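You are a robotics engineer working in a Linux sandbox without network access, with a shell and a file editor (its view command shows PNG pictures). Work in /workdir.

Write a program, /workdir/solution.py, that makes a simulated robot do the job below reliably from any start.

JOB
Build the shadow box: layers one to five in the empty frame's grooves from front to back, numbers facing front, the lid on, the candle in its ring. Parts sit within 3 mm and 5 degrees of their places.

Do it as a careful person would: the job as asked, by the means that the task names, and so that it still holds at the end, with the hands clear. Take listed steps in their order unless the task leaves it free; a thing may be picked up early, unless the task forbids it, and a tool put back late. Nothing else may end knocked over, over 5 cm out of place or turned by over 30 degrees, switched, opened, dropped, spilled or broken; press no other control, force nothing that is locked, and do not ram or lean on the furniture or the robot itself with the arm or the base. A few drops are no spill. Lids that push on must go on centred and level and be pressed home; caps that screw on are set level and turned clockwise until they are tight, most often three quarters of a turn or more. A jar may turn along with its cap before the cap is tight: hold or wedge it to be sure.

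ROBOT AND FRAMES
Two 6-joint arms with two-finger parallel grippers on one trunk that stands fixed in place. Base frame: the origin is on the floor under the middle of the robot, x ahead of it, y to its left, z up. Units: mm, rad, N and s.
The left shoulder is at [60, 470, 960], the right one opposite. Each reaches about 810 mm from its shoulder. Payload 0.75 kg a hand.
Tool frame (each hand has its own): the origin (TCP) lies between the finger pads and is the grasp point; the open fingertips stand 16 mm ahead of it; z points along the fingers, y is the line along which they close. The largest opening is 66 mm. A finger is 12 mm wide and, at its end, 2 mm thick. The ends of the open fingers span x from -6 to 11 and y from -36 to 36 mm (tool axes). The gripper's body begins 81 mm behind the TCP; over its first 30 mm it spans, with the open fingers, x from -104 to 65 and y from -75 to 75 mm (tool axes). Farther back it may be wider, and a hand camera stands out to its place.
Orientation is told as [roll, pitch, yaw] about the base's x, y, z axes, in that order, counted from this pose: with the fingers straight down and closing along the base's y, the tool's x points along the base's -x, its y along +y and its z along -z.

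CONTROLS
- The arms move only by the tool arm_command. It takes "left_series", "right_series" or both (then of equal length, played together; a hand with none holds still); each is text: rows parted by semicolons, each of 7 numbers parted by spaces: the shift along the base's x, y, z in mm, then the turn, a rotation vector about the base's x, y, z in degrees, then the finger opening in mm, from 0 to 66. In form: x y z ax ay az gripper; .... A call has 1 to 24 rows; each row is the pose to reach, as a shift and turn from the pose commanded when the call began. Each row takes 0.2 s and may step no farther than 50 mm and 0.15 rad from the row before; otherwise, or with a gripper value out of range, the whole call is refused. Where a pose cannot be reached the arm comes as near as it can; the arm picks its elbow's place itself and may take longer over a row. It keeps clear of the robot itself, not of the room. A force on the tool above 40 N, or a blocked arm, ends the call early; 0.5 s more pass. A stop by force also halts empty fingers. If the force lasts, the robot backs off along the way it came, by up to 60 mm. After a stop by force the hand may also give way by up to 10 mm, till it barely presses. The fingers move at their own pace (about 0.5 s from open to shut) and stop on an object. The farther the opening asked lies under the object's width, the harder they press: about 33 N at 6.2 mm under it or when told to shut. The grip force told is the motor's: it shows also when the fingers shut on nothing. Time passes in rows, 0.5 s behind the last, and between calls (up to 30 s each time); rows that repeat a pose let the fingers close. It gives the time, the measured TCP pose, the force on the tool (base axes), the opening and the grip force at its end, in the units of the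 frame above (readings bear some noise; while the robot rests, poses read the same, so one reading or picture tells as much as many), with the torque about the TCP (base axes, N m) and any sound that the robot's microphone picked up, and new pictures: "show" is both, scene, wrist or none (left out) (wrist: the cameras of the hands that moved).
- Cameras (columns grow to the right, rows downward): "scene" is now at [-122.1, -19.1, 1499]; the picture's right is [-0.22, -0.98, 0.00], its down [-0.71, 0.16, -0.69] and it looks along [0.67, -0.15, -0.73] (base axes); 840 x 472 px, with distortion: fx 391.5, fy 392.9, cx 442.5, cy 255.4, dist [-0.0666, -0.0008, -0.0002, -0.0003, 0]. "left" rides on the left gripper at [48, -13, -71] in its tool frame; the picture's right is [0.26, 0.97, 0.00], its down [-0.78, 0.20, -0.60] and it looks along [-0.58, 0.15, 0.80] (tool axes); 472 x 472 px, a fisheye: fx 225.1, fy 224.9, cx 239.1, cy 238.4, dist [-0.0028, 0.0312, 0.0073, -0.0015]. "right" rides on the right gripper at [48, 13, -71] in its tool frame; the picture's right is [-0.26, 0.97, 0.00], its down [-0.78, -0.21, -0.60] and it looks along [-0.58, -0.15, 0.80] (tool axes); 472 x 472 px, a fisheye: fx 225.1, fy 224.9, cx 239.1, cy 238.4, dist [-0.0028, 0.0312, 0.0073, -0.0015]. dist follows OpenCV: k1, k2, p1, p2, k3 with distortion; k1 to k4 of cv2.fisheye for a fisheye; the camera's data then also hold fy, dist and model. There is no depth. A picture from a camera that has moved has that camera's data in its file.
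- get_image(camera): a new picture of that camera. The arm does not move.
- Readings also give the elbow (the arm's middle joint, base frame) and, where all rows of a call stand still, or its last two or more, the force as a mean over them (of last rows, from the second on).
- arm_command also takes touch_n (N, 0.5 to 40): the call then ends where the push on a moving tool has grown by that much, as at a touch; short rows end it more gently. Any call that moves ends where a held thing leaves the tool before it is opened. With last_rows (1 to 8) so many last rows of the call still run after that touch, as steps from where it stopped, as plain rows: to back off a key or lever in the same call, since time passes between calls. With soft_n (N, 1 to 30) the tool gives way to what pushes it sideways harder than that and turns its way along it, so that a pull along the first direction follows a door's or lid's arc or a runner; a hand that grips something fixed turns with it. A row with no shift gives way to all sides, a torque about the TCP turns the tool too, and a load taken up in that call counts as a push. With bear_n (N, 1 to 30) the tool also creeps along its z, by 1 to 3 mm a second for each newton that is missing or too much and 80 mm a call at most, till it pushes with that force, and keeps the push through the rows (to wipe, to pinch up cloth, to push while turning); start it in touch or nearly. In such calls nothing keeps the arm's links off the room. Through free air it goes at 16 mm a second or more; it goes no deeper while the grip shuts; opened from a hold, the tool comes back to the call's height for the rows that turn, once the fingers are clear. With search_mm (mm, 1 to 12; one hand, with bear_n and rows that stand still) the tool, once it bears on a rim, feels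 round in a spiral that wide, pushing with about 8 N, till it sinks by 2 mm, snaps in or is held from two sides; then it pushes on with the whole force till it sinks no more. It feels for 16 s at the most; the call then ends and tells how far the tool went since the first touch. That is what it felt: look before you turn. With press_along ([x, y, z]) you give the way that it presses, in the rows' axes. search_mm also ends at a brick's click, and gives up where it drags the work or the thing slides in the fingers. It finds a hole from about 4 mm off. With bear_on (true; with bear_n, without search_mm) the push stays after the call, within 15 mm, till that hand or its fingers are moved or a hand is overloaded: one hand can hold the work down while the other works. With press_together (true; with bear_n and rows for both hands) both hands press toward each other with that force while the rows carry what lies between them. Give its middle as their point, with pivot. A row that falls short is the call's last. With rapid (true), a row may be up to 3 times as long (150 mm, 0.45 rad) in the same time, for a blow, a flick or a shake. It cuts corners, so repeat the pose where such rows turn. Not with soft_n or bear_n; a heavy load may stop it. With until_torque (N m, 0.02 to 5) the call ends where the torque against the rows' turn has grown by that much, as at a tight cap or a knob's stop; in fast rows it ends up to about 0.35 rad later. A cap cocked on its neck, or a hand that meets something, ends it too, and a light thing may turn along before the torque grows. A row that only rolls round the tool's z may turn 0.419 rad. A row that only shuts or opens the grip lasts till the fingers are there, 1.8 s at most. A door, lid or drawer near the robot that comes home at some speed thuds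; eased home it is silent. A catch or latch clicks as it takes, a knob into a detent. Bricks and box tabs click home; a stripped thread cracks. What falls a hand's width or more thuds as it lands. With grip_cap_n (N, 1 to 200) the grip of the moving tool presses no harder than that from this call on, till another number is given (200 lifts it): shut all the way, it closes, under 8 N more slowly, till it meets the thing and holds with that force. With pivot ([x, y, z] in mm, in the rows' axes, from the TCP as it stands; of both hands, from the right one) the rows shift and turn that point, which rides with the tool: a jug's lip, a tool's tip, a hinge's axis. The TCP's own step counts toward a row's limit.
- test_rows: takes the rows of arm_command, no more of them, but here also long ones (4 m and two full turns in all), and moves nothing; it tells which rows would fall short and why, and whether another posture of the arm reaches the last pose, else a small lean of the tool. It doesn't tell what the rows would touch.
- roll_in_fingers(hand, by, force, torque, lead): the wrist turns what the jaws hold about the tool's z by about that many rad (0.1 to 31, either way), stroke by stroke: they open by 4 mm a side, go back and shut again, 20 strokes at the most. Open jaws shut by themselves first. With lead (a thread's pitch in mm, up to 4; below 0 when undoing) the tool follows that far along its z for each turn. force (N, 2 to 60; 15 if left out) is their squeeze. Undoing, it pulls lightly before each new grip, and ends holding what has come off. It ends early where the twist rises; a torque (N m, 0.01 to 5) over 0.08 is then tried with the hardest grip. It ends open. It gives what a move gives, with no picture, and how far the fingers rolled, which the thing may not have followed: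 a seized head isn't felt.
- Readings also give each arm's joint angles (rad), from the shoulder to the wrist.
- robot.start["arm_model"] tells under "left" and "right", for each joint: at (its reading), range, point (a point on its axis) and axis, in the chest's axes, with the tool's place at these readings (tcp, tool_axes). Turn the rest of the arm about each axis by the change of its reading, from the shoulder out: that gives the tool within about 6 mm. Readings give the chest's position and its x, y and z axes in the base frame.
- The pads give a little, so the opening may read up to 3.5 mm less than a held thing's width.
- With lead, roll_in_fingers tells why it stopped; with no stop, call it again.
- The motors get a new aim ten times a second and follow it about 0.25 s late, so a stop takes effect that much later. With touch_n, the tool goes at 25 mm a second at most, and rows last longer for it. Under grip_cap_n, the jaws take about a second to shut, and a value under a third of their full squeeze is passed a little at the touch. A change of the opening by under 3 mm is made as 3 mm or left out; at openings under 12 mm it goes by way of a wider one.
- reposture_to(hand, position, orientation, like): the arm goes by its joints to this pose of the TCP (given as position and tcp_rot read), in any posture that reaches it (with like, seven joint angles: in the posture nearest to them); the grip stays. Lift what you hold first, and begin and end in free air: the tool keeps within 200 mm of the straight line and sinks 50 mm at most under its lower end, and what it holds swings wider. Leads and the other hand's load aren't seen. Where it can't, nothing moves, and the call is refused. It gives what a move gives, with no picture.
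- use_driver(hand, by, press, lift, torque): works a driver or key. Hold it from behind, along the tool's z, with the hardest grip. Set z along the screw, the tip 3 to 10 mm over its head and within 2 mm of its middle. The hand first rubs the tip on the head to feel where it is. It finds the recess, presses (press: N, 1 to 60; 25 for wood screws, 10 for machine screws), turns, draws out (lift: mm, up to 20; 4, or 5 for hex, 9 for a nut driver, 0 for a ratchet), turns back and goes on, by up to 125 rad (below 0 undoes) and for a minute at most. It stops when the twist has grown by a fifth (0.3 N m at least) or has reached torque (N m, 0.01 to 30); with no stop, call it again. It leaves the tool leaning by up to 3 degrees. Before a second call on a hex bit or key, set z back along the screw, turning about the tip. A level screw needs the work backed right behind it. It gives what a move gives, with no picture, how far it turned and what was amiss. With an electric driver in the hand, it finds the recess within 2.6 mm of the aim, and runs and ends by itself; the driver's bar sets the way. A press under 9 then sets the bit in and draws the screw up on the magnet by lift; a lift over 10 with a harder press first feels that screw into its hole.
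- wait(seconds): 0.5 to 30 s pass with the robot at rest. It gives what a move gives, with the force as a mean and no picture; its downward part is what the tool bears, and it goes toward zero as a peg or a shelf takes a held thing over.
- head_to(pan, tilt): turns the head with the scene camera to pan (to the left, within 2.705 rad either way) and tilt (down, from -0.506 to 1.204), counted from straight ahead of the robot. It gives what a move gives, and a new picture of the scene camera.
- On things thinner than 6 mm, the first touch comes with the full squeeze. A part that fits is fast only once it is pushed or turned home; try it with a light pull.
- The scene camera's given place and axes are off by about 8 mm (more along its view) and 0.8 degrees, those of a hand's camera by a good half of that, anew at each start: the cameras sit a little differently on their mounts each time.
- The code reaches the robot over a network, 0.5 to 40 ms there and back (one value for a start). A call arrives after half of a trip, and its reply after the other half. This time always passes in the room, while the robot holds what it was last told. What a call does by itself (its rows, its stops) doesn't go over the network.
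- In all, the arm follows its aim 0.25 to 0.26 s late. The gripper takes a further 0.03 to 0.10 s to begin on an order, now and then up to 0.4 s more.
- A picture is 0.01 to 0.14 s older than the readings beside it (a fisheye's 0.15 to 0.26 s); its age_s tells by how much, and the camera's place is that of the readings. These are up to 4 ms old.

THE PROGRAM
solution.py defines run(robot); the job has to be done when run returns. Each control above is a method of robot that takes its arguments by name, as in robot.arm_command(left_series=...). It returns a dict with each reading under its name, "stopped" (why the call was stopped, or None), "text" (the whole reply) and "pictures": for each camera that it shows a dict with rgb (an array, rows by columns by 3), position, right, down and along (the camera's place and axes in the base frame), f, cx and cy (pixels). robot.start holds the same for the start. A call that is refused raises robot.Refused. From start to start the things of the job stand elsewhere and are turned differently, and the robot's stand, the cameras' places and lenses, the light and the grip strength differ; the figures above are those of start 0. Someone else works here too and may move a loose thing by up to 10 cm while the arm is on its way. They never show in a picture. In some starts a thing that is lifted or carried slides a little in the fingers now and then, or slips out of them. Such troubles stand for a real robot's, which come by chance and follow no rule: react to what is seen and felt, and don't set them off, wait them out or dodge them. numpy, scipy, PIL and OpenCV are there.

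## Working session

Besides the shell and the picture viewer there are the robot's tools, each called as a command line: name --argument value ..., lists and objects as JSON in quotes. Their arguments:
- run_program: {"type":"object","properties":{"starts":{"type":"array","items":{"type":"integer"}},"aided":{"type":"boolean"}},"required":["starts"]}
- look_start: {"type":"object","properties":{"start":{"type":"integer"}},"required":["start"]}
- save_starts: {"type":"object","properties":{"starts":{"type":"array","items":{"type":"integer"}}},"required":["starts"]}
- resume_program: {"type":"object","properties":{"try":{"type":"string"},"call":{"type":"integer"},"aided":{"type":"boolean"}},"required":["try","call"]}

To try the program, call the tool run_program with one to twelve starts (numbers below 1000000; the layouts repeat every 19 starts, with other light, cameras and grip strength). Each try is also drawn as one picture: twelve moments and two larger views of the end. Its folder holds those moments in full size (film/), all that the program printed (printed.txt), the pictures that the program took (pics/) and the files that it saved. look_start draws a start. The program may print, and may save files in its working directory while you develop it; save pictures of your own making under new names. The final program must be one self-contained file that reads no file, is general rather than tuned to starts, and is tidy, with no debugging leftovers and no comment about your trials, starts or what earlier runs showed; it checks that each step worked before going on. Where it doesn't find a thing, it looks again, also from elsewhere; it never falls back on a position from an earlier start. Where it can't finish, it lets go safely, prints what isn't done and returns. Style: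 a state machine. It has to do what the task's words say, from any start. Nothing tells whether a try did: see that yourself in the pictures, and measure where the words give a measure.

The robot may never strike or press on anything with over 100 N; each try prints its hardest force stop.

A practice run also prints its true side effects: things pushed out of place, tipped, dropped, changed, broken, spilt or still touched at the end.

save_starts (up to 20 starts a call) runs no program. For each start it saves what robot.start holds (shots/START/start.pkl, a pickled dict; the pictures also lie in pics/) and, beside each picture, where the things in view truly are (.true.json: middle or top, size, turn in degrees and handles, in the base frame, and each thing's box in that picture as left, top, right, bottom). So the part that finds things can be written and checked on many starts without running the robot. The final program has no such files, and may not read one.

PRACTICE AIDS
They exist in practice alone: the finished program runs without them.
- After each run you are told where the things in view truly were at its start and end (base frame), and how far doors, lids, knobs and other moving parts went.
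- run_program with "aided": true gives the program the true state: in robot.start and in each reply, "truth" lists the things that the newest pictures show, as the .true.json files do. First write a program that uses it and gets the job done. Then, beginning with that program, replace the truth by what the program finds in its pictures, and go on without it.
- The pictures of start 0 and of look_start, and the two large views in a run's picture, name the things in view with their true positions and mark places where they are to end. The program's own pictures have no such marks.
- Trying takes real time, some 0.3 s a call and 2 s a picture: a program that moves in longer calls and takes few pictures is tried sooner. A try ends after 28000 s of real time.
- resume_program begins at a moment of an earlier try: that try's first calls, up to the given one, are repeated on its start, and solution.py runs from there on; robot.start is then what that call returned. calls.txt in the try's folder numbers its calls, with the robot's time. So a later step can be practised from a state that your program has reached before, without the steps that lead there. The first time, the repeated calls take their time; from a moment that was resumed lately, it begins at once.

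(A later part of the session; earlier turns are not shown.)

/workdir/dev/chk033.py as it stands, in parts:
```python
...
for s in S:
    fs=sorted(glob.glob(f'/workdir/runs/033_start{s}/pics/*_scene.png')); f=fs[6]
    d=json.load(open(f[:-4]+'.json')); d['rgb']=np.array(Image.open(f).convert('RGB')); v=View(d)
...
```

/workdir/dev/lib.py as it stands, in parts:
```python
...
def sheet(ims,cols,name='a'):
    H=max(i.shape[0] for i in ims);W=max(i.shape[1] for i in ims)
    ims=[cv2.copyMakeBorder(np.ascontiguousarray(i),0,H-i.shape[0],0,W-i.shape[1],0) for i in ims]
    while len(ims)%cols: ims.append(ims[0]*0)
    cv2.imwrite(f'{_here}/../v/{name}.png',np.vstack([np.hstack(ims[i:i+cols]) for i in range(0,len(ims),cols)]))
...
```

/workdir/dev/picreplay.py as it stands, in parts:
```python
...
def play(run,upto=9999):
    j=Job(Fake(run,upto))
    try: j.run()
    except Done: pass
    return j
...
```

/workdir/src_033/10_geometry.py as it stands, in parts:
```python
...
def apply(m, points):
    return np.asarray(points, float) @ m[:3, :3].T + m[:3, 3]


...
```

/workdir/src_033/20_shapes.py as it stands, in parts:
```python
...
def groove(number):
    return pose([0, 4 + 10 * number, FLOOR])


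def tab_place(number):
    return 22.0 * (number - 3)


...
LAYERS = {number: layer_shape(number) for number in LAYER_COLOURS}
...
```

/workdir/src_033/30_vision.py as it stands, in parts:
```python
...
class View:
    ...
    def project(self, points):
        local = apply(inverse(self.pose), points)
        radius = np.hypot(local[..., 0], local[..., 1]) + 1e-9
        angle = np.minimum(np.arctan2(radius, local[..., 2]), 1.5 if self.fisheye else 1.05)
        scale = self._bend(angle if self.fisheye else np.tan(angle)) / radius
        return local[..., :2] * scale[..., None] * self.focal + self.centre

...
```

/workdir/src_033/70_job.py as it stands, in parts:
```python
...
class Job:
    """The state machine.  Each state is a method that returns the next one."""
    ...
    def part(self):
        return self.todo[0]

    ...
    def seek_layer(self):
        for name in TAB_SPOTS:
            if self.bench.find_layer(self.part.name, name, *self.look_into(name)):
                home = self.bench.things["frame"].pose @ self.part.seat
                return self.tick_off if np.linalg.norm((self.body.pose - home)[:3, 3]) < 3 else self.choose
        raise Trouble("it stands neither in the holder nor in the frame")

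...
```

```bash
cd /workdir && cat src/50_bench.py; sed -n 150,330p src/30_vision.py
```

```text
# ---------------------------------------------------------------- what is where

SHAPES = {"mat": MAT, "sample": SAMPLE, "frame": FRAME, "lid": LID, "candle": CANDLE, "holder": HOLDER, **LAYERS}
STANDING = ("mat", "sample", "frame", "lid", "candle", "holder")
WHOLE_BENCH = ((400, 0), (260, 680))
ON_THE_MAT = (0.0002, 0.0002, 0.01, 2.5, 2.5, 0.05)
NUDGED = (0.0002, 0.0002, 0.06, 8.0, 8.0, 0.05)
IN_A_SLOT = (0.04, 0.001, 0.004, 0.8, 0.4, 0.1)
SEATED = (0.004, 0.004, 0.004, 0.5, 0.5, 0.5)
ASKEW = (0.03, 0.002, 0.015, 3.0, 1.5, 0.3)
STUCK = (0.04, 0.04, 0.004, 1.0, 1.0, 10.0)
ON_ITS_SIDE = pose([0, 40, 15], [np.pi / 2, 0, 0])


def title(name):
    return f"layer {name}" if name in LAYERS else f"the {name}"


def in_slot(holder, y, reversed_, lean=0.0):
    return holder @ pose([0, y, SLOT_FLOOR], [lean, 0, 0]) @ pose(turn=np.pi * reversed_ * UP)


def is_aloft(layer):
    """Whether a layer stands higher than it does in a slot or a groove."""
    return layer.pose[2, 3] > MAT_TOP + FLOOR + 3


class Bench:
    """The things as last seen, and which of them stand in the holder or on the frame."""

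    def __init__(self):
        self.things, self.support, self.platform = {}, {}, Body(PLATFORM, pose())
        self.upset = False  # whether the candle may have fallen over

    def group(self, name):
        return [self.things[member] for member in self.members(name)]

    def bodies(self, but=()):
        return [body for body in self.things.values() if body not in but] + [self.platform]

    def standing(self):
        """The names of the things that stand on the mat by themselves, and of the mat."""
        return [name for name in self.things if name not in self.support]

    def members(self, name):
        """The name of the thing that carries this one, followed by those of all that it carries."""
        root = self.support.get(name, name)
        return [root] + [part for part, under in self.support.items() if under == root]

    def forget(self, name):
        del self.things[name]
        self.support.pop(name, None)

    def register(self, view, riders, hiding, spread, roots):
        """Puts a camera and some things right by each other, and tells how well each of them fits the picture.

        riders are bodies that move with the camera; hiding are others that may be in the way.
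        """
        freedoms, sights, owners = [Freedom([view] + riders, view.pose, spread)], [], []
        for root in roots:
            group, shown = self.group(root), self._shown(root)
            freedoms.append(Freedom(group, pose(group[0].middle), ON_THE_MAT))
            freedoms += [Freedom([layer], layer.pose, ASKEW if is_aloft(layer) else IN_A_SLOT)
                         for layer in shown if layer.shape in LAYERS.values()]
            sights += [(view, [body]) for body in shown]
            owners += [root] * len(shown)
        fit = Fit(self.bodies() + riders + hiding, sights, freedoms)
        fit.search().refine((4, 3))
        for root in roots:
            if root != "mat":
                self._follow(view, root, fit.scene)
        fit.refine((2, 1.5))
        own = {root: [owner == root for owner in owners] for root in roots}
        return fit, {root: fit.weakest_of(own[root]) for root in roots if fit.count_of(own[root]) >= 25}

    def _shown(self, root):
        """The bodies by which a thing is known in a picture; layers down in the frame are too dark for that."""
        return [self.things[name] for name in self.members(root)
                if root != "frame" or name not in LAYERS or is_aloft(self.things[name])]

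    def _follow(self, view, name, scene):
        """Moves a thing that fits a picture poorly to a place near by, if it fits better there."""
        group, sights = self.group(name), [(view, self._shown(name))]
        before = Fit(scene, sights, [Freedom(group, pose(group[0].middle), ON_THE_MAT)])
        if before.refine((2,)).quality < 0.8:
            fit = Fit(scene, sights, [Freedom(group, pose(group[0].middle), NUDGED)])
            if fit.search(300).refine((3, 2)).quality < before.quality + 0.05:
                fit.undo()

    def update(self, view, riders, hiding, spread, wanted):
        """Checks in an overview that things stand where they did, looks for those that don't, and lists the missing."""
        qualities = self.register(view, riders, hiding, spread, self.standing())[1] if self.things else {}
        doubtful = [name for name in wanted if qualities.get(name, 0) < GOOD_FIT]
        return [name for name in doubtful if not self.find(view, name, riders + hiding)]

    def _try_layer(self, number, start, spread, view, hiding):
        """Fits a layer from a first guess; gives how well its outline and its tab's colour show, and its pose."""
        layer, last = self.things[number], self.things[number].pose
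        layer.pose = start
        fit = Fit(self.bodies() + hiding, [(view, [layer])], [Freedom([layer], start, spread)]).search(200).refine()
        found, layer.pose = layer.pose, last
        label = [(tab_place(number) + x, 0, z) for x in (-6.5, 6.5) for z in range(94, 110, 2)]
        colour = WHITE if apply(inverse(found), view.pose[:3, 3])[1] < 0 else LAYER_COLOURS[number]
        return (fit.quality, view.colour_share(colour, apply(found, label))), found

    def face_layers(self, view, hiding):
        """Finds for each layer in the holder which way it faces and leans."""
        for number in self.members("holder")[1:]:
            layer = self.things[number]
            guesses = [self._try_layer(number, layer.pose @ pose(turn=turn * UP), IN_A_SLOT, view, hiding)
                       for turn in (0, np.pi)]
            layer.pose = max(guesses, key=lambda guess: sum(guess[0]))[1]

    def find_layer(self, number, root, view, hiding):
        """Looks for a lost layer down or stuck in a free groove of the frame, or in or on top of the holder."""
        layer, place = self.things[number], self.things[root].pose
        if root == "frame":
            down = [(groove(other), SEATED) for other in LAYERS if other >= number]
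            aloft = [(lifted(start, height), STUCK) for start, _ in down for height in (35, 60, 80)]
        else:
            last = inverse(place) @ layer.pose
            y, reversed_ = min(SLOT_PLACES, key=lambda slot: abs(slot - last[1, 3])), last[0, 0] < 0
            down = [(in_slot(pose(), y, reversed_), IN_A_SLOT)]
            aloft = [(in_slot(pose([x, 0, SLOT_DEPTH]), y, reversed_, lean * DEG), 3 * np.array(ASKEW))
                     for x in (-25, 0, 25) for lean in (-23, -11, 11, 23)]
        guesses = [self._try_layer(number, place @ start, spread, view, hiding) for start, spread in down + aloft]
        scores = [min(shows) - 0.1 * (index >= len(down)) for index, (shows, _) in enumerate(guesses)]
        if max(scores) > 0.33:
            layer.pose, self.support[number] = guesses[np.argmax(scores)][1], root
        return self.support[number] == root

    def find(self, view, name, hiding):
        """Looks for a thing, with all that it carries, anywhere at first and later near where it was."""
        known = name in self.things
        group = self.group(name) if known else [Body(SHAPES[name], pose())]
        if name == "holder" and not known:
            places = likely_places(view, FULL_HOLDER, WHOLE_BENCH)[:12]
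            guesses = sorted((self._filled_holder(view, place) for _, place in places), key=best_first)[:4]
        else:
            shape, region = merged(group), (group[0].pose[:2, 3], (170, 170)) if known else WHOLE_BENCH
            rests = [pose()] + [ON_ITS_SIDE] * (name == "candle" and self.upset)
            guesses = [(score, Body(shape, place))
                       for rest in rests for score, place in likely_places(view, shape, region, rest)[:5]]
        place = self._pick(view, guesses, self.bodies(but=group) + hiding)
        if place is None:
            return False
        motion = place @ inverse(group[0].pose)
        for body in group:
            body.pose = motion @ body.pose
        self.things[name] = group[0]
        if name == "holder" and not known:
            for number, y in self._slots(view, place)[1].items():
                self.things[number] = Body(LAYERS[number], self._facing(view, place, y))
                self.support[number] = "holder"
        return True

    def _pick(self, view, guesses, others):
        """The pose of the guess that fits best, or None if none fits or standing cannot be told from lying."""
        found = []
        for score, body in guesses:
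            start, freedom = body.pose, Freedom([body], pose(body.middle), (0.004, 0.004, 0.05, 4, 4, 4))
            quality = Fit(others + [body], [(view, [body])], [freedom]).search(300).refine().quality
            if quality > GOOD_FIT and score > 0.25:
                found.append((quality + score, self._levelled(view, body, start)))
        found.sort(key=best_first)
        stands = {place[2, 2] > 0.5 for merit, place in found if merit > found[0][0] - 0.12}
        return found[0][1] if len(stands) == 1 else None

    @staticmethod
    def _levelled(view, body, start):
        """The pose that rests on the mat as start does and looks most like the body's pose from this camera."""
        sight = body.middle - view.pose[:3, 3]
        place = body.pose[:3, 3] + sight * (start[2, 3] - body.pose[2, 3]) / sight[2]
        return pose(place, (pose(turn=yaw_of(body.pose @ inverse(start)) * UP) @ start)[:3, :3])

    @staticmethod
    def _facing(view, holder, y):
        return in_slot(holder, y, apply(inverse(holder), view.pose[:3, 3])[1] > 0)

    @staticmethod
    def _slots(view, holder):
        """Tells by the colours of their top bars which layer stands in which slot, and how well that fits."""
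        bar = [(x, 0, z) for x in range(-50, 51, 5) for z in (82, 86)]
        bars = np.array([[apply(in_slot(holder, y, False, lean * DEG), bar) for lean in range(-6, 7, 2)]
                         for y in SLOT_PLACES])
        shares = np.array([view.colour_share(colour, bars).max(1) for colour in LAYER_COLOURS.values()])
        rows, slots = linear_sum_assignment(-shares)
        return shares[rows, slots].mean(), {number: SLOT_PLACES[slot] for number, slot in zip(LAYER_COLOURS, slots)}

    def _filled_holder(self, view, place):
        score, slots = self._slots(view, place)
        layers = [Body(LAYERS[number], self._facing(view, place, y)) for number, y in slots.items()]
        return score, Body(merged([Body(HOLDER, place)] + layers), place)
            for offset in (-1.8, -0.3, 0.3, 1.8)]))
        own, behind = np.isin(met, [scene.index(body) for body in bodies]), np.abs(distances - depth[keep])
        ahead = np.where(own[1] == own[2], behind[2] < behind[1], own[2])
        foot = (own[1] != own[2]) & (np.where(ahead, behind[1], behind[2]) < 2)  # where it stands, in its own shadow
        colours[foot & ~own] *= 0.65
        for unknown, known in ((0, 2), (1, 2), (2, 1), (3, 1)):
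            blank = np.isnan(colours[unknown, :, 0])
            colours[unknown, blank] = np.maximum(colours[known, blank].mean(1, keepdims=True), 70)
        ratios = np.diff(np.log(colours + 10), axis=0)
        steps = np.linalg.norm(ratios, axis=2)
        clean = (steps[1] > 0.2) & (steps[0] < 0.15) & (steps[2] < 0.15)
        keep = keep[clean]
        self.view, self.bodies = view, bodies
        self.points, self.pixels, self.normals = points[keep], pixels[keep], normals[keep]
        self.step = unit(colours[2, clean] - colours[1, clean])
        self.slack = np.hypot(1, 0.5 * view.focal[0] / depth[keep])  # near by, the model's own errors show
        contrast = np.maximum(ratios[1].std(1) / 0.12, (np.abs(ratios[1].mean(1)) - 0.5) / 0.4)
        self.sureness = np.clip(contrast * ~foot, 0.25, 1)[clean]  # shadows and mere shading may hide an edge
        self.inward = np.where(ahead[clean, None], 2.0, -2.0) * self.normals
        self.hues, self.outer_hues = hue_of(np.where(ahead[:, None], colours[[2, 1]], colours[[1, 2]])[:, clean])

    @staticmethod
    def _expected(view, scene, pixels, depth):
        distance, colour, index = cast(scene, view.pose[:3, 3], view.rays(pixels))
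        colour *= 1 - 0.2 * np.clip((distance - depth) / 40, 0, 1)[:, None]
        colour[index < 0] = np.nan
        return colour, distance, index

    def belongs(self, pixels, some=slice(None)):
        """Whether the colour just inside each of the pixels is the body's own (0 to 1)."""
        seen = self.view.nearest(self.view.hues, pixels + self.inward[some])
        return np.minimum(1, 1.4 * np.exp((np.einsum("knc,nc->kn", seen, self.hues[some]) - 1) / 0.12 ** 2))

    def parts_hues(self):
        """Whether the hue changes across each point as it should; unlike the brightness, it does so in shadow too."""
        inner, outer = (self.view.nearest(self.view.hues, self.pixels + side * self.inward) for side in (1, -1))
        change = self.hues - self.outer_hues
        size = np.linalg.norm(change, axis=1)
        return (size > 0.2) & (np.linalg.norm(inner - outer - change, axis=1) < size / 2)

    def measure(self, reach):
        """How far across each point the matching edge lies in the picture, and how clear it is (0 to 1)."""
        offsets = np.arange(-reach - 1.5, reach + 1.51, 0.5)
        line = self.pixels[:, None] + offsets[:, None] * self.normals[:, None]
        tangent = np.stack([self.normals[:, 1], -self.normals[:, 0]], 1)[:, None]
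        profile = sum(self.view.sample(line + k * tangent) for k in (-1, 0, 1)) / 3
        rise = profile[:, 4:] + profile[:, 3:-1] - profile[:, 1:-3] - profile[:, :-4]
        match = np.einsum("nkc,nc->nk", rise, self.step)
        offsets = offsets[3:-3]
        before, here, after = match[:, :-2], match[:, 1:-1], match[:, 2:]
        likeness = np.clip(here / (np.linalg.norm(rise[:, 1:-1], axis=2) + 1e-6), 0, 1)
        own = self.belongs(line[:, 3:-3].transpose(1, 0, 2)).T
        merit = np.sqrt(np.maximum(here, 0)) * likeness * own * np.exp(-0.5 * (offsets / reach) ** 2)
        merit *= (here >= before) & (here > after)
        best = (np.arange(len(merit)), merit.argmax(1))
        shift = np.clip((before[best] - after[best]) / np.minimum(before[best] - 2 * here[best] + after[best], -1e-6),
                        -1, 1)
        return offsets[best[1]] + shift / 4, (merit[best] > 0) * own[best] * np.clip((here[best] - 8) / 25, 0, 1)


class Freedom:
    """A small unknown motion that some bodies and cameras share, in the axes of a reference pose.

    spread holds its likely size: three turns, then three shifts.  Steps are counted in spreads.
    """

    def __init__(self, movers, reference, spread):
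        self.movers, self.reference, self.spread = movers, reference.copy(), np.asarray(spread, float)
        self.taken = np.zeros(6)

    def move(self, step):
        twist = step * self.spread
        motion = self.reference @ pose(twist[3:], twist[:3]) @ inverse(self.reference)
        for mover in self.movers:
            mover.pose = motion @ mover.pose
        self.reference, self.taken = motion @ self.reference, self.taken + step

    def sense(self, outline):
        """1 if it moves what is outlined, -1 if it moves the camera, 0 if both or neither."""
        return (outline.bodies[0] in self.movers) - (outline.view in self.movers)

    def pixels(self, outline, steps, some=slice(None)):
        """Where an outline's points would be seen after each of the steps."""
        twists = steps * self.spread * abs(self.sense(outline))
        turns, shifts = Rotation.from_rotvec(twists[:, :3]).as_matrix(), twists[:, None, 3:]
        local = apply(inverse(self.reference), outline.points[some])
        moved = (local - shifts) @ turns if self.sense(outline) < 0 else local @ turns.transpose(0, 2, 1) + shifts
        return outline.view.project(apply(self.reference, moved))


class Fit:
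    """Lays bodies onto pictures by way of some freedoms.  A sight is a view and bodies in it that move as one."""

    def __init__(self, scene, sights, freedoms):
        self.scene, self.sights, self.freedoms = scene, sights, freedoms
        self.start = self.end = [(mover, mover.pose) for freedom in freedoms for mover in freedom.movers]
        self.points, self.hits = np.zeros((2, len(sights), 2, 2))  # summed over the directions across the edges

    @property
    def quality(self):
        return self.quality_of(range(len(self.sights)))

    def quality_of(self, sights):
        """The share of the outline points of some sights that lie on an edge in the picture."""
        return np.trace(self.hits[sights].sum(0)) / max(self.count_of(sights), 1)

    def weakest_of(self, sights):
        """That share for the direction in which it is least; it is low for a box that has slid along itself."""
        hits, points, prior = self.hits[sights].sum(0), self.points[sights].sum(0), 5 * np.eye(2)
        return eigvalsh(hits + self.quality_of(sights) * prior, points + prior)[0]

    def count_of(self, sights):
        return np.trace(self.points[sights].sum(0))

    @property
    def evidence(self):
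        """How many outline points lie on an edge in the pictures."""
        return np.trace(self.hits.sum(0))

    def _outlines(self):
        outlines = {number: Outline(view, self.scene, bodies) for number, (view, bodies) in enumerate(self.sights)}
        return {number: outline for number, outline in outlines.items() if len(outline.points) >= 8}

    def _match(self, outline, steps, blur):
        some = np.linspace(0, len(outline.points) - 1, int(min(len(outline.points), 6 * len(outline.points) ** 0.5)))
        some, view = some.astype(int), outline.view
        weights = (outline.normals[some, :, None] * outline.step[some, None]).reshape(-1, 6).astype(np.float32)
        pixels = self.freedoms[0].pixels(outline, steps, some)
        match = np.einsum("knc,nc->kn", view.nearest(view.slopes(blur), pixels), weights)
        return np.clip(match / 14, -0.3, 1) * (0.3 + 0.7 * outline.belongs(pixels, some))

    def search(self, tries=500):
        """A wide random search over the first freedom, for when the bodies may be many pixels off."""
        random, freedom = np.random.default_rng(0), self.freedoms[0]
        for blur, width in ((3.0, 1.0), (1.8, 0.35), (1.2, 0.15)):
            outlines = [outline for outline in self._outlines().values() if freedom.sense(outline)]
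            best = np.zeros((1, 6))
            for narrowing in (1.0, 0.5, 0.3, 0.15) if outlines else ():
                guesses = random.choice(best, tries) + random.normal(size=(tries, 6)) * width * narrowing
                steps = np.vstack([best, guesses])
                score = np.hstack([self._match(outline, steps, blur) for outline in outlines]).mean(1)
                best = steps[np.argsort(0.003 * ((freedom.taken + steps) ** 2).sum(1) - score)[:12]]
            freedom.move(best[0])
        return self

    def _slope(self, outline):
        probes = np.eye(6) * 1e-3
        return np.hstack([np.einsum("knc,nc->nk", freedom.pixels(outline, probes) - outline.pixels, outline.normals)
                          for freedom in self.freedoms]) * 1e3

    def refine(self, reaches=(3, 2, 1.5)):
        """Robust least squares, over all freedoms, on the edges within so many pixels of the outlines."""
        for reach in reaches:
            outlines = self._outlines()
            self.points[:] = self.hits[:] = 0
            if not outlines:
                break
            offset, weight, slack, sureness, parted = np.hstack(
                [(*outline.measure(reach), outline.slack, outline.sureness, outline.parts_hues())
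                 for outline in outlines.values()])
            slope = np.vstack([self._slope(outline) for outline in outlines.values()]) / slack[:, None]
            offset /= slack
            taken, miss = np.concatenate([freedom.taken for freedom in self.freedoms]), offset
            for scale in reach * np.array([0.8, 0.5, 0.3, 0.25, 0.25]):
                trust = weight / (1 + (miss / scale) ** 2) ** 1.5 / 0.6 ** 2
                step = np.linalg.solve(slope.T @ (slope * trust[:, None]) + np.eye(len(taken)),
                                       slope.T @ (trust * offset) - taken)
                miss = offset - slope @ step
            for freedom, own in zip(self.freedoms, step.reshape(-1, 6)):
                freedom.move(own)
            owner = np.concatenate([np.full(len(outline.points), number) for number, outline in outlines.items()])
            normals = np.vstack([outline.normals for outline in outlines.values()])
            across = np.einsum("n,ni,nj->nij", sureness, normals, normals)
            np.add.at(self.points, owner, across)
            hits = np.maximum((np.abs(miss) < 0.75) * np.minimum(2 * weight, 1), 0.7 * parted)
            np.add.at(self.hits, owner, across * hits[:, None, None])
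        return self

    def undo(self):
        self.end = [(mover, mover.pose) for mover, _ in self.start]
        for mover, start in self.start:
```

```bash
cd /workdir/dev && cat > chk033b.py <<'EOF'
import sys
from picreplay import *
import picreplay as pr
s=sys.argv[1]
_loc0=Job.locate; last={}
def loc(j,arm,name):
    v=_loc0(j,arm,name); last['v']=v; return v
Job.locate=loc
_tick=Job.tick_off
def tick(j):
    if j.part.name==5:
        v=last['v']; F=j.bench.things['frame'].pose
        c=v.project(apply(F,np.array([[0,34,112.]])))[0]; k=6
        P=v.project(apply(F,np.array([[x,y,z] for x in (-72,72) for y in (0,66) for z in (98,130)],float)))
        lo=np.maximum(P.min(0).astype(int)-3,0); hi=P.max(0).astype(int)+3; k=600/(hi-lo).max()
        im=(255*(np.clip(v.rgb,0,255)/255)**.7).astype(np.uint8)[lo[1]:hi[1],lo[0]:hi[0],::-1]
        im=cv2.resize(im,None,fx=k,fy=k,interpolation=cv2.INTER_CUBIC)
        for n in LAYERS:
            for p in v.project(apply(F@groove(n),np.array([[tab_place(n)+x,0,113.] for x in (-10,10)]))):
                cv2.circle(im,tuple(np.round((p-lo+.5)*k-.5).astype(int)),2,(0,255,255),-1,cv2.LINE_AA)
        a,b=v.project(apply(F,np.array([[0,34,125.],[0,34,128.]])))
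        cv2.putText(im,'%s  3mm='%s,(5,20),0,.6,(0,255,255),2); cv2.line(im,(130,6),(130,6+int(round(np.linalg.norm(a-b)*k))),(0,0,255),3)
        cv2.imwrite(f'/tmp/tabs_{s}.png',im)
    return _tick(j)
tick.__name__='tick_off'; Job.tick_off=tick
play('033_start'+s)
EOF
export OMP_NUM_THREADS=1 OPENBLAS_NUM_THREADS=1; echo 512 508 509 511 501 504 505 506 507 510 513 514 | tr ' ' '\n' | xargs -P2 -I{} sh -c 'python -u chk033b.py {} > /tmp/rp_{}.txt 2>&1'; for s in 501 504 505 506 507 508 509 510 511 512 513 514; do echo "== $s $(wc -l < /tmp/rp_$s.txt)"; tail -2 /tmp/rp_$s.txt | cut -c1-200; done
```

```text
Still running in the background as job /tmp/bash_jobs.1000/1dc40cca7c1d (pid 5740).
```

```bash
cd /workdir/dev && cat /tmp/bash_jobs.1000/1dc40cca7c1d/stdout; ls /tmp/tabs_*; cut -c1-170 /tmp/rp_512.txt | head -90
```

```text
== 501 271
[401 130s] tick_off candle
[401 130s] withdraw 
== 504 278
[396 140s] tick_off candle
[396 140s] withdraw 
== 505 268
[359 139s] tick_off candle
[359 139s] withdraw 
== 506 266
[365 133s] tick_off candle
[365 133s] withdraw 
== 507 272
[380 130s] tick_off candle
[380 130s] withdraw 
== 508 213
[292 97s] post_watcher lid
DIVERGED at 300 scene left
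== 509 244
      settle x12 right [-126.8  130.9   79.5] Fz 0
DIVERGED at 342 left right
== 510 301
[433 189s] tick_off candle
[433 189s] withdraw 
== 511 232
      settle x12 right [-0.6 -4.1 41.2] Fz 0
DIVERGED at 368 left right
== 512 227
      settle x12 right [-3.1  4.3 45.1] Fz 0
DIVERGED at 338 left right
== 513 274
[365 134s] tick_off candle
[365 134s] withdraw 
== 514 216
[303 92s] post_watcher lid
DIVERGED at 309 scene left
/tmp/tabs_501.png
/tmp/tabs_504.png
/tmp/tabs_505.png
/tmp/tabs_506.png
/tmp/tabs_507.png
/tmp/tabs_508.png
/tmp/tabs_509.png
/tmp/tabs_510.png
/tmp/tabs_511.png
/tmp/tabs_512.png
/tmp/tabs_513.png
/tmp/tabs_514.png
[0 1s] begin 1
   mount left [ 46.2 -15.  -69.8] 0.99
   mount right [ 49.2  13.9 -70.8] 1.00
[5 2s] survey 1
   find mat True [ 276.1 -110.4  744.5] 89
   find sample True [ 311.8 -402.4  825. ] -89
   find frame True [273.9 -83.7 802. ] -171
   find lid True [ 237.8 -236.7  775.5] 89
   find candle True [ 350.5 -209.3  793. ] 138
   find holder True [290.7 114.6 759.5] -91
[6 10s] inspect_holder 1
   reg mat 0.95 frame 0.79 holder 0.74 cam [ -0.1   1.7  -2.  -19.2  11.6  -2.5]
   faces [(1, -92, 3), (2, -92, 3), (3, -91, 3), (4, -92, 3), (5, -92, -3)]
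[12 13s] choose 1
   plan right tilt -35 release 9
[12 13s] reach 1
   reg mat 1.00 holder 0.91 cam [  1.9   1.5  -0.4 -22.7 -16.9  -1.2]
   [21] tool-grip [-16.4  18.6  69.1] [-1.3 -1.3 -1. ]
[21 14s] grasp 1
      settle x1 right [0.1 0.2 0. ] Fz 0
   reg mat 1.00 holder 0.85 cam [ 0.5  0.2  0.3 -0.6  0.2  0.6]
   [25] tool-grip [-0.6 -0.1 27.4] [-0.2 -0.1  0.3]
      settle x1 right [ 0.3 -0.1  0.2] Fz 0
   reg mat 1.00 holder 0.91 cam [ 0.3  0.1 -0.  -0.2  0.6  0.2]
   [28] tool-grip [0.3 0.1 0.1] [-0.2  0.  -0.1]
   grip right 0.0 -> 0.7
[28 16s] lift 1
[28 16s] carry 1
[28 16s] post_watcher 1
   reg mat 0.86 frame 0.85 lid 0.92 holder 0.73 cam [-0.3  0.6  0.1 -1.5 -2.7 -2. ]
   [44] watch q [84, 0, 86] n [255, 0, 213] feet [ -0.4  10.1 162. ] rot [ 2.   2.4 -1.1] hold [-0.7 -0.  -0.8] [-0.1  0.6  0.1]
[44 20s] align 1
      settle x1 right [ 1.2 -0.2 -0.6] Fz 0
   [49] watch q [83, 0, 90] n [163, 0, 224] feet [ -0.7   0.8 117.2] rot [ 0.3 -0.4 -0.6] hold [-0.8 -0.  -0.8] [-0.   0.5  0. ]
      settle x1 right [ 0.2 -0.8  0. ] Fz 0
   [59] watch q [69, 99, 92] n [195, 25, 205] feet [ 0.2 -0.4 99.4] rot [-0.2  0.2  0.2] hold [-0.9 -0.  -0.8] [0.  0.7 0. ]
[59 22s] insert 1
   [66] watch q [92, 82, 92] n [194, 75, 134] feet [ 0.4 -0.1 57.1] rot [-0.3 -0.2 -0.1] hold [-0.9 -0.   1. ] [0.  0.6 0.1]
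   inserted to 6.5 [ 0.  -0.   6.5] Fz 0 release
[66 24s] release 1
   grip right 12.0 -> 12.0
[66 24s] check 1
   reg mat 0.80 frame 0.86 lid 0.82 candle 0.27 holder 0.75 cam [ 0.  -0.2 -0.1  0.   1.   0.4]
   sits True ev 53 q 0.83 n 63 [-0.7  0.5 -0.4]
[76 25s] tick_off 1
[76 25s] withdraw 2
   grip right 66.0 -> 66.0
[76 25s] survey 2
   reg mat 0.95 sample 0.95 frame 0.84 lid 1.00 holder 0.81 cam [  0.5   0.6  -0.2 -13.5   4.4 -24.5]
   find candle True [ 354.2 -212.3  793. ] 141
[85 27s] choose 2
   plan right tilt -35 release 5
[85 28s] reach 2
   reg mat 0.90 frame 0.75 holder 0.89 cam [-0.2  0.3 -0.3 -0.2 -4.2  4.5]
   [89] tool-grip [-4.4 -4.9 66.2] [ 0.3 -2.  -0.3]
[89 29s] grasp 2
      settle x1 right [ 0.2 -0.1 -0.1] Fz 0
   reg mat 1.00 frame 0.65 holder 0.87 cam [ 0.2  0.1  0.2 -0.1 -0.5 -0.2]
   [92] tool-grip [ 0.6  0.8 28. ] [-0.  -0.2 -0. ]
      settle x1 right [-0.3 -0.2  1.4] Fz 0
   reg mat 0.98 frame 0.78 holder 0.86 cam [-0.1  0.2  0.2 -0.5 -0.6 -0.5]
   [95] tool-grip [-0.1 -0.2  1.8] [-0.3 -0.   0.1]
   grip right 0.0 -> 0.7
[95 31s] lift 2
[95 31s] carry 2
[95 31s] post_watcher 2
   reg mat 0.85 frame 0.90 lid 0.95 candle 0.96 holder 0.84 cam [-0.1  0.2 -0.2  0.5  1.7 -0.8]
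   [109] watch q [95, 100, 92] n [263, 17, 210] feet [ -1.1   7.6 166.4] rot [2.  1.4 0.2] hold [-0.2 -0.   1.8] [ 0.1 -0.2  0. ]
[109 35s] align 2
      settle x1 right [-0.2  0.4 -0.8] Fz 0
   [114] watch q [92, 91, 95] n [184, 68, 212] feet [ -0.3  -0.5 116.9] rot [-0.4  0.2 -0.1] hold [-0.7 -0.   1.8] [0.1 0.  0.1]
      settle x1 right [-0.2 -0.7 -0.2] Fz 0
   [122] watch q [90, 95, 96] n [175, 81, 185] feet [ 0.1  0.6 98.6] rot [-0.   0.2  0.1] hold [-0.7 -0.   1.4] [0.1 0.1 0.1]
[122 37s] insert 2
   [130] watch q [94, 90, 94] n [251, 133, 97] feet [-0.4  0.6 57.5] rot [0.4 0.1 0.1] hold [-0.3 -0.   0.6] [0. 0. 0.]
   inserted to 3.5 [0.  0.  3.5] Fz 0 release
[130 39s] release 2
   grip right 12.0 -> 12.0
[130 39s] check 2
   reg mat 0.85 frame 0.87 lid 0.57 candle 0.54 holder 0.84 cam [ 0.  -0.  -0.   0.1  0.2  0.1]
   sits True ev 22 q 0.71 n 31 [ 0.2 -0.1  0.1]
[139 40s] tick_off 2
[139 40s] withdraw 3
   grip right 66.0 -> 66.0
[139 40s] survey 3
   reg mat 0.96 sample 0.95 frame 0.83 lid 0.99 holder 0.90 cam [  0.5   0.6  -0.4 -13.2   4.7 -24.7]
   find candle True [ 355. -213.  793.] 136
[147 42s] choose 3
   plan right tilt -25 release 5
[147 43s] reach 3
```

```bash
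cd /workdir/dev && python - <<'EOF'
from lib import *
S=[501,504,505,506,507,508,509,510,511,512,513,514]
sheet([cv2.imread(f'/tmp/tabs_{s}.png') for s in S],3)
EOF
for s in 501 504 505 506 507 508 509 510 511 512 513 514; do echo "== $s"; grep -E "sits|Trouble|set_aside|inserted.*align" /tmp/rp_$s.txt | cut -c1-120; done
```

```text
== 501
   sits True ev 69 q 0.89 n 78 [-0.1 -0.2  0.2]
   sits True ev 33 q 0.68 n 49 [0.2 0.4 0.2]
   sits True ev 18 q 0.57 n 31 [0.2 0.3 0.2]
   sits True ev 34 q 0.88 n 38 [0.2 0.1 0.1]
   sits True ev 18 q 0.55 n 32 [0.3 0.1 0.3]
   sits True ev 269 q 0.93 n 288 [0.  0.1 0. ]
   sits True ev 94 q 0.69 n 136 [-0.3 -0.2 -0.2]
== 504
   sits True ev 42 q 0.84 n 50 [ 0.4 -0.2  0.2]
   inserted to 119.9 [  0.1   2.2 119.9] Fz 0 align
   sits True ev 28 q 0.52 n 55 [ 0.3 -0.1  0.5]
   sits True ev 22 q 0.49 n 45 [0.2 0.2 0.3]
   sits True ev 21 q 0.80 n 26 [ 0.2 -0.2  0.3]
   sits True ev 23 q 0.71 n 33 [ 0.1 -0.6  0.3]
   sits True ev 297 q 0.97 n 307 [ 0.1 -0.   0. ]
   sits True ev 86 q 0.85 n 102 [-0.1 -0.5 -0. ]
== 505
   sits True ev 18 q 0.68 n 26 [0.  0.2 0.2]
   sits True ev 20 q 0.49 n 41 [0.2 0.1 0.3]
   sits True ev 49 q 0.78 n 63 [-0.3  0.1  0.4]
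   sits True ev 23 q 0.68 n 34 [ 0.2 -0.6  0.3]
   sits True ev 8 q 0.43 n 18 [0.3 0.1 0.3] | ev 10 q 0.56 n 17 [0.4 0.6 0.1]
   sits True ev 256 q 0.92 n 280 [ 0.2 -0.4  0.5]
   sits True ev 76 q 0.80 n 96 [ 0.  -0.1 -0.1]
== 506
   sits True ev 56 q 0.88 n 64 [0.1 0.5 0.2]
   sits True ev 14 q 0.46 n 31 [0.1 0.1 0.4]
   sits True ev 36 q 0.63 n 58 [-0.2 -0.6  0.1]
   sits True ev 28 q 0.76 n 36 [ 0.3 -0.6  0.3]
   sits True ev 12 q 0.64 n 18 [ 0.2 -0.   0.3]
   sits True ev 278 q 0.91 n 306 [ 0.1 -0.2 -0.2]
   sits True ev 72 q 0.79 n 91 [-0.5  0.2 -0.3]
== 507
   sits True ev 51 q 0.95 n 54 [-0.  -0.1  0.2]
   sits True ev 37 q 0.77 n 49 [ 0.3 -0.4  0.2]
   sits True ev 19 q 0.67 n 28 [ 0.2 -0.2  0.3]
   sits True ev 44 q 0.92 n 48 [0.4 0.5 0.3]
   sits True ev 21 q 0.74 n 29 [ 0.2 -0.   0.3]
   sits True ev 308 q 0.93 n 333 [ 0.1 -0.1  0.1]
   sits True ev 103 q 0.85 n 121 [-0.1 -0.5 -0.2]
== 508
   sits True ev 45 q 0.81 n 56 [0.  0.2 0.3]
   sits True ev 47 q 0.85 n 55 [-0.2  0.5  0.4]
   sits True ev 37 q 0.83 n 45 [0.2 0.  0.2]
   sits True ev 13 q 0.93 n 14 [ 0.4 -0.1  0. ]
   sits True ev 18 q 0.76 n 23 [-0.1  0.1  0. ]
== 509
   sits True ev 48 q 0.86 n 56 [-0.2  0.5  0.2]
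   sits True ev 45 q 0.84 n 53 [ 0.5 -0.4  0.2]
   sits True ev 48 q 0.83 n 57 [0.2 0.  0.2]
   sits True ev 9 q 0.92 n 9 [ 0. -0. -0.]
   sits True ev 8 q 0.68 n 12 [-0.2  0.  -0. ]
   sits True ev 376 q 0.96 n 390 [-0.1 -0.2  0.2]
== 510
   sits True ev 64 q 0.91 n 70 [-0.1  0.5 -0. ]
   sits True ev 29 q 0.55 n 53 [0.2 0.3 0.4]
   sits True ev 21 q 0.68 n 31 [ 0.2 -0.2  0.3]
   inserted to 118.7 [  0.1  -0.2 118.7] Fz 0 align
   sits True ev 24 q 0.69 n 35 [ 0.2 -0.7  0.3]
   sits True ev 13 q 0.91 n 15 [ 0.1 -0.3  0.3]
   sits True ev 287 q 0.81 n 356 [ 0.1 -0.  -0.3]
[379 153s] set_aside candle
   sits True ev 79 q 0.75 n 105 [-0.5  0.1  0.1]
== 511
   sits True ev 51 q 0.95 n 53 [ 0.3 -0.1  0.7]
   sits True ev 20 q 0.89 n 23 [-0.  -0.3  0. ]
   sits True ev 15 q 0.82 n 19 [-0.   0.5 -0. ]
   sits True ev 8 q 0.63 n 13 [ 0.  -0.1  0. ]
   sits True ev 11 q 0.54 n 20 [-0.1  0.3 -0. ]
== 512
   sits True ev 53 q 0.83 n 63 [-0.7  0.5 -0.4]
   sits True ev 22 q 0.71 n 31 [ 0.2 -0.1  0.1]
   sits True ev 22 q 0.74 n 29 [-0.1 -0.2  0.2]
   sits True ev 19 q 0.83 n 22 [-0.2 -0.1  0.3]
   sits True ev 34 q 0.75 n 45 [-0.  -0.3  0.5]
== 513
   sits True ev 45 q 0.80 n 56 [0.1 0.2 0.2]
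   sits True ev 58 q 0.68 n 85 [-1.4 -0.6 -0.8]
   sits True ev 12 q 0.61 n 20 [0.3 0.2 0.3]
   sits True ev 14 q 0.87 n 16 [0.1 0.  0. ]
   sits True ev 5 q 0.53 n 10 [ 0.1 -0.   0.1] | ev 0 q 0.00 n 0 [ 0.1  5.6 -2.4]
   sits True ev 239 q 0.92 n 259 [ 0.1 -0.1  0.2]
   sits True ev 70 q 0.77 n 91 [ 0.  -0.2 -0.1]
== 514
   sits True ev 55 q 0.90 n 62 [-0.2 -0.   0.2]
   sits True ev 59 q 0.91 n 65 [-0.1  0.   0.1]
   sits True ev 58 q 0.80 n 72 [-0.2  0.1  0.3]
   sits True ev 17 q 0.90 n 19 [-0.1 -0.4 -0. ]
   sits True ev 18 q 0.51 n 35 [0.5 0.2 0.5]
```

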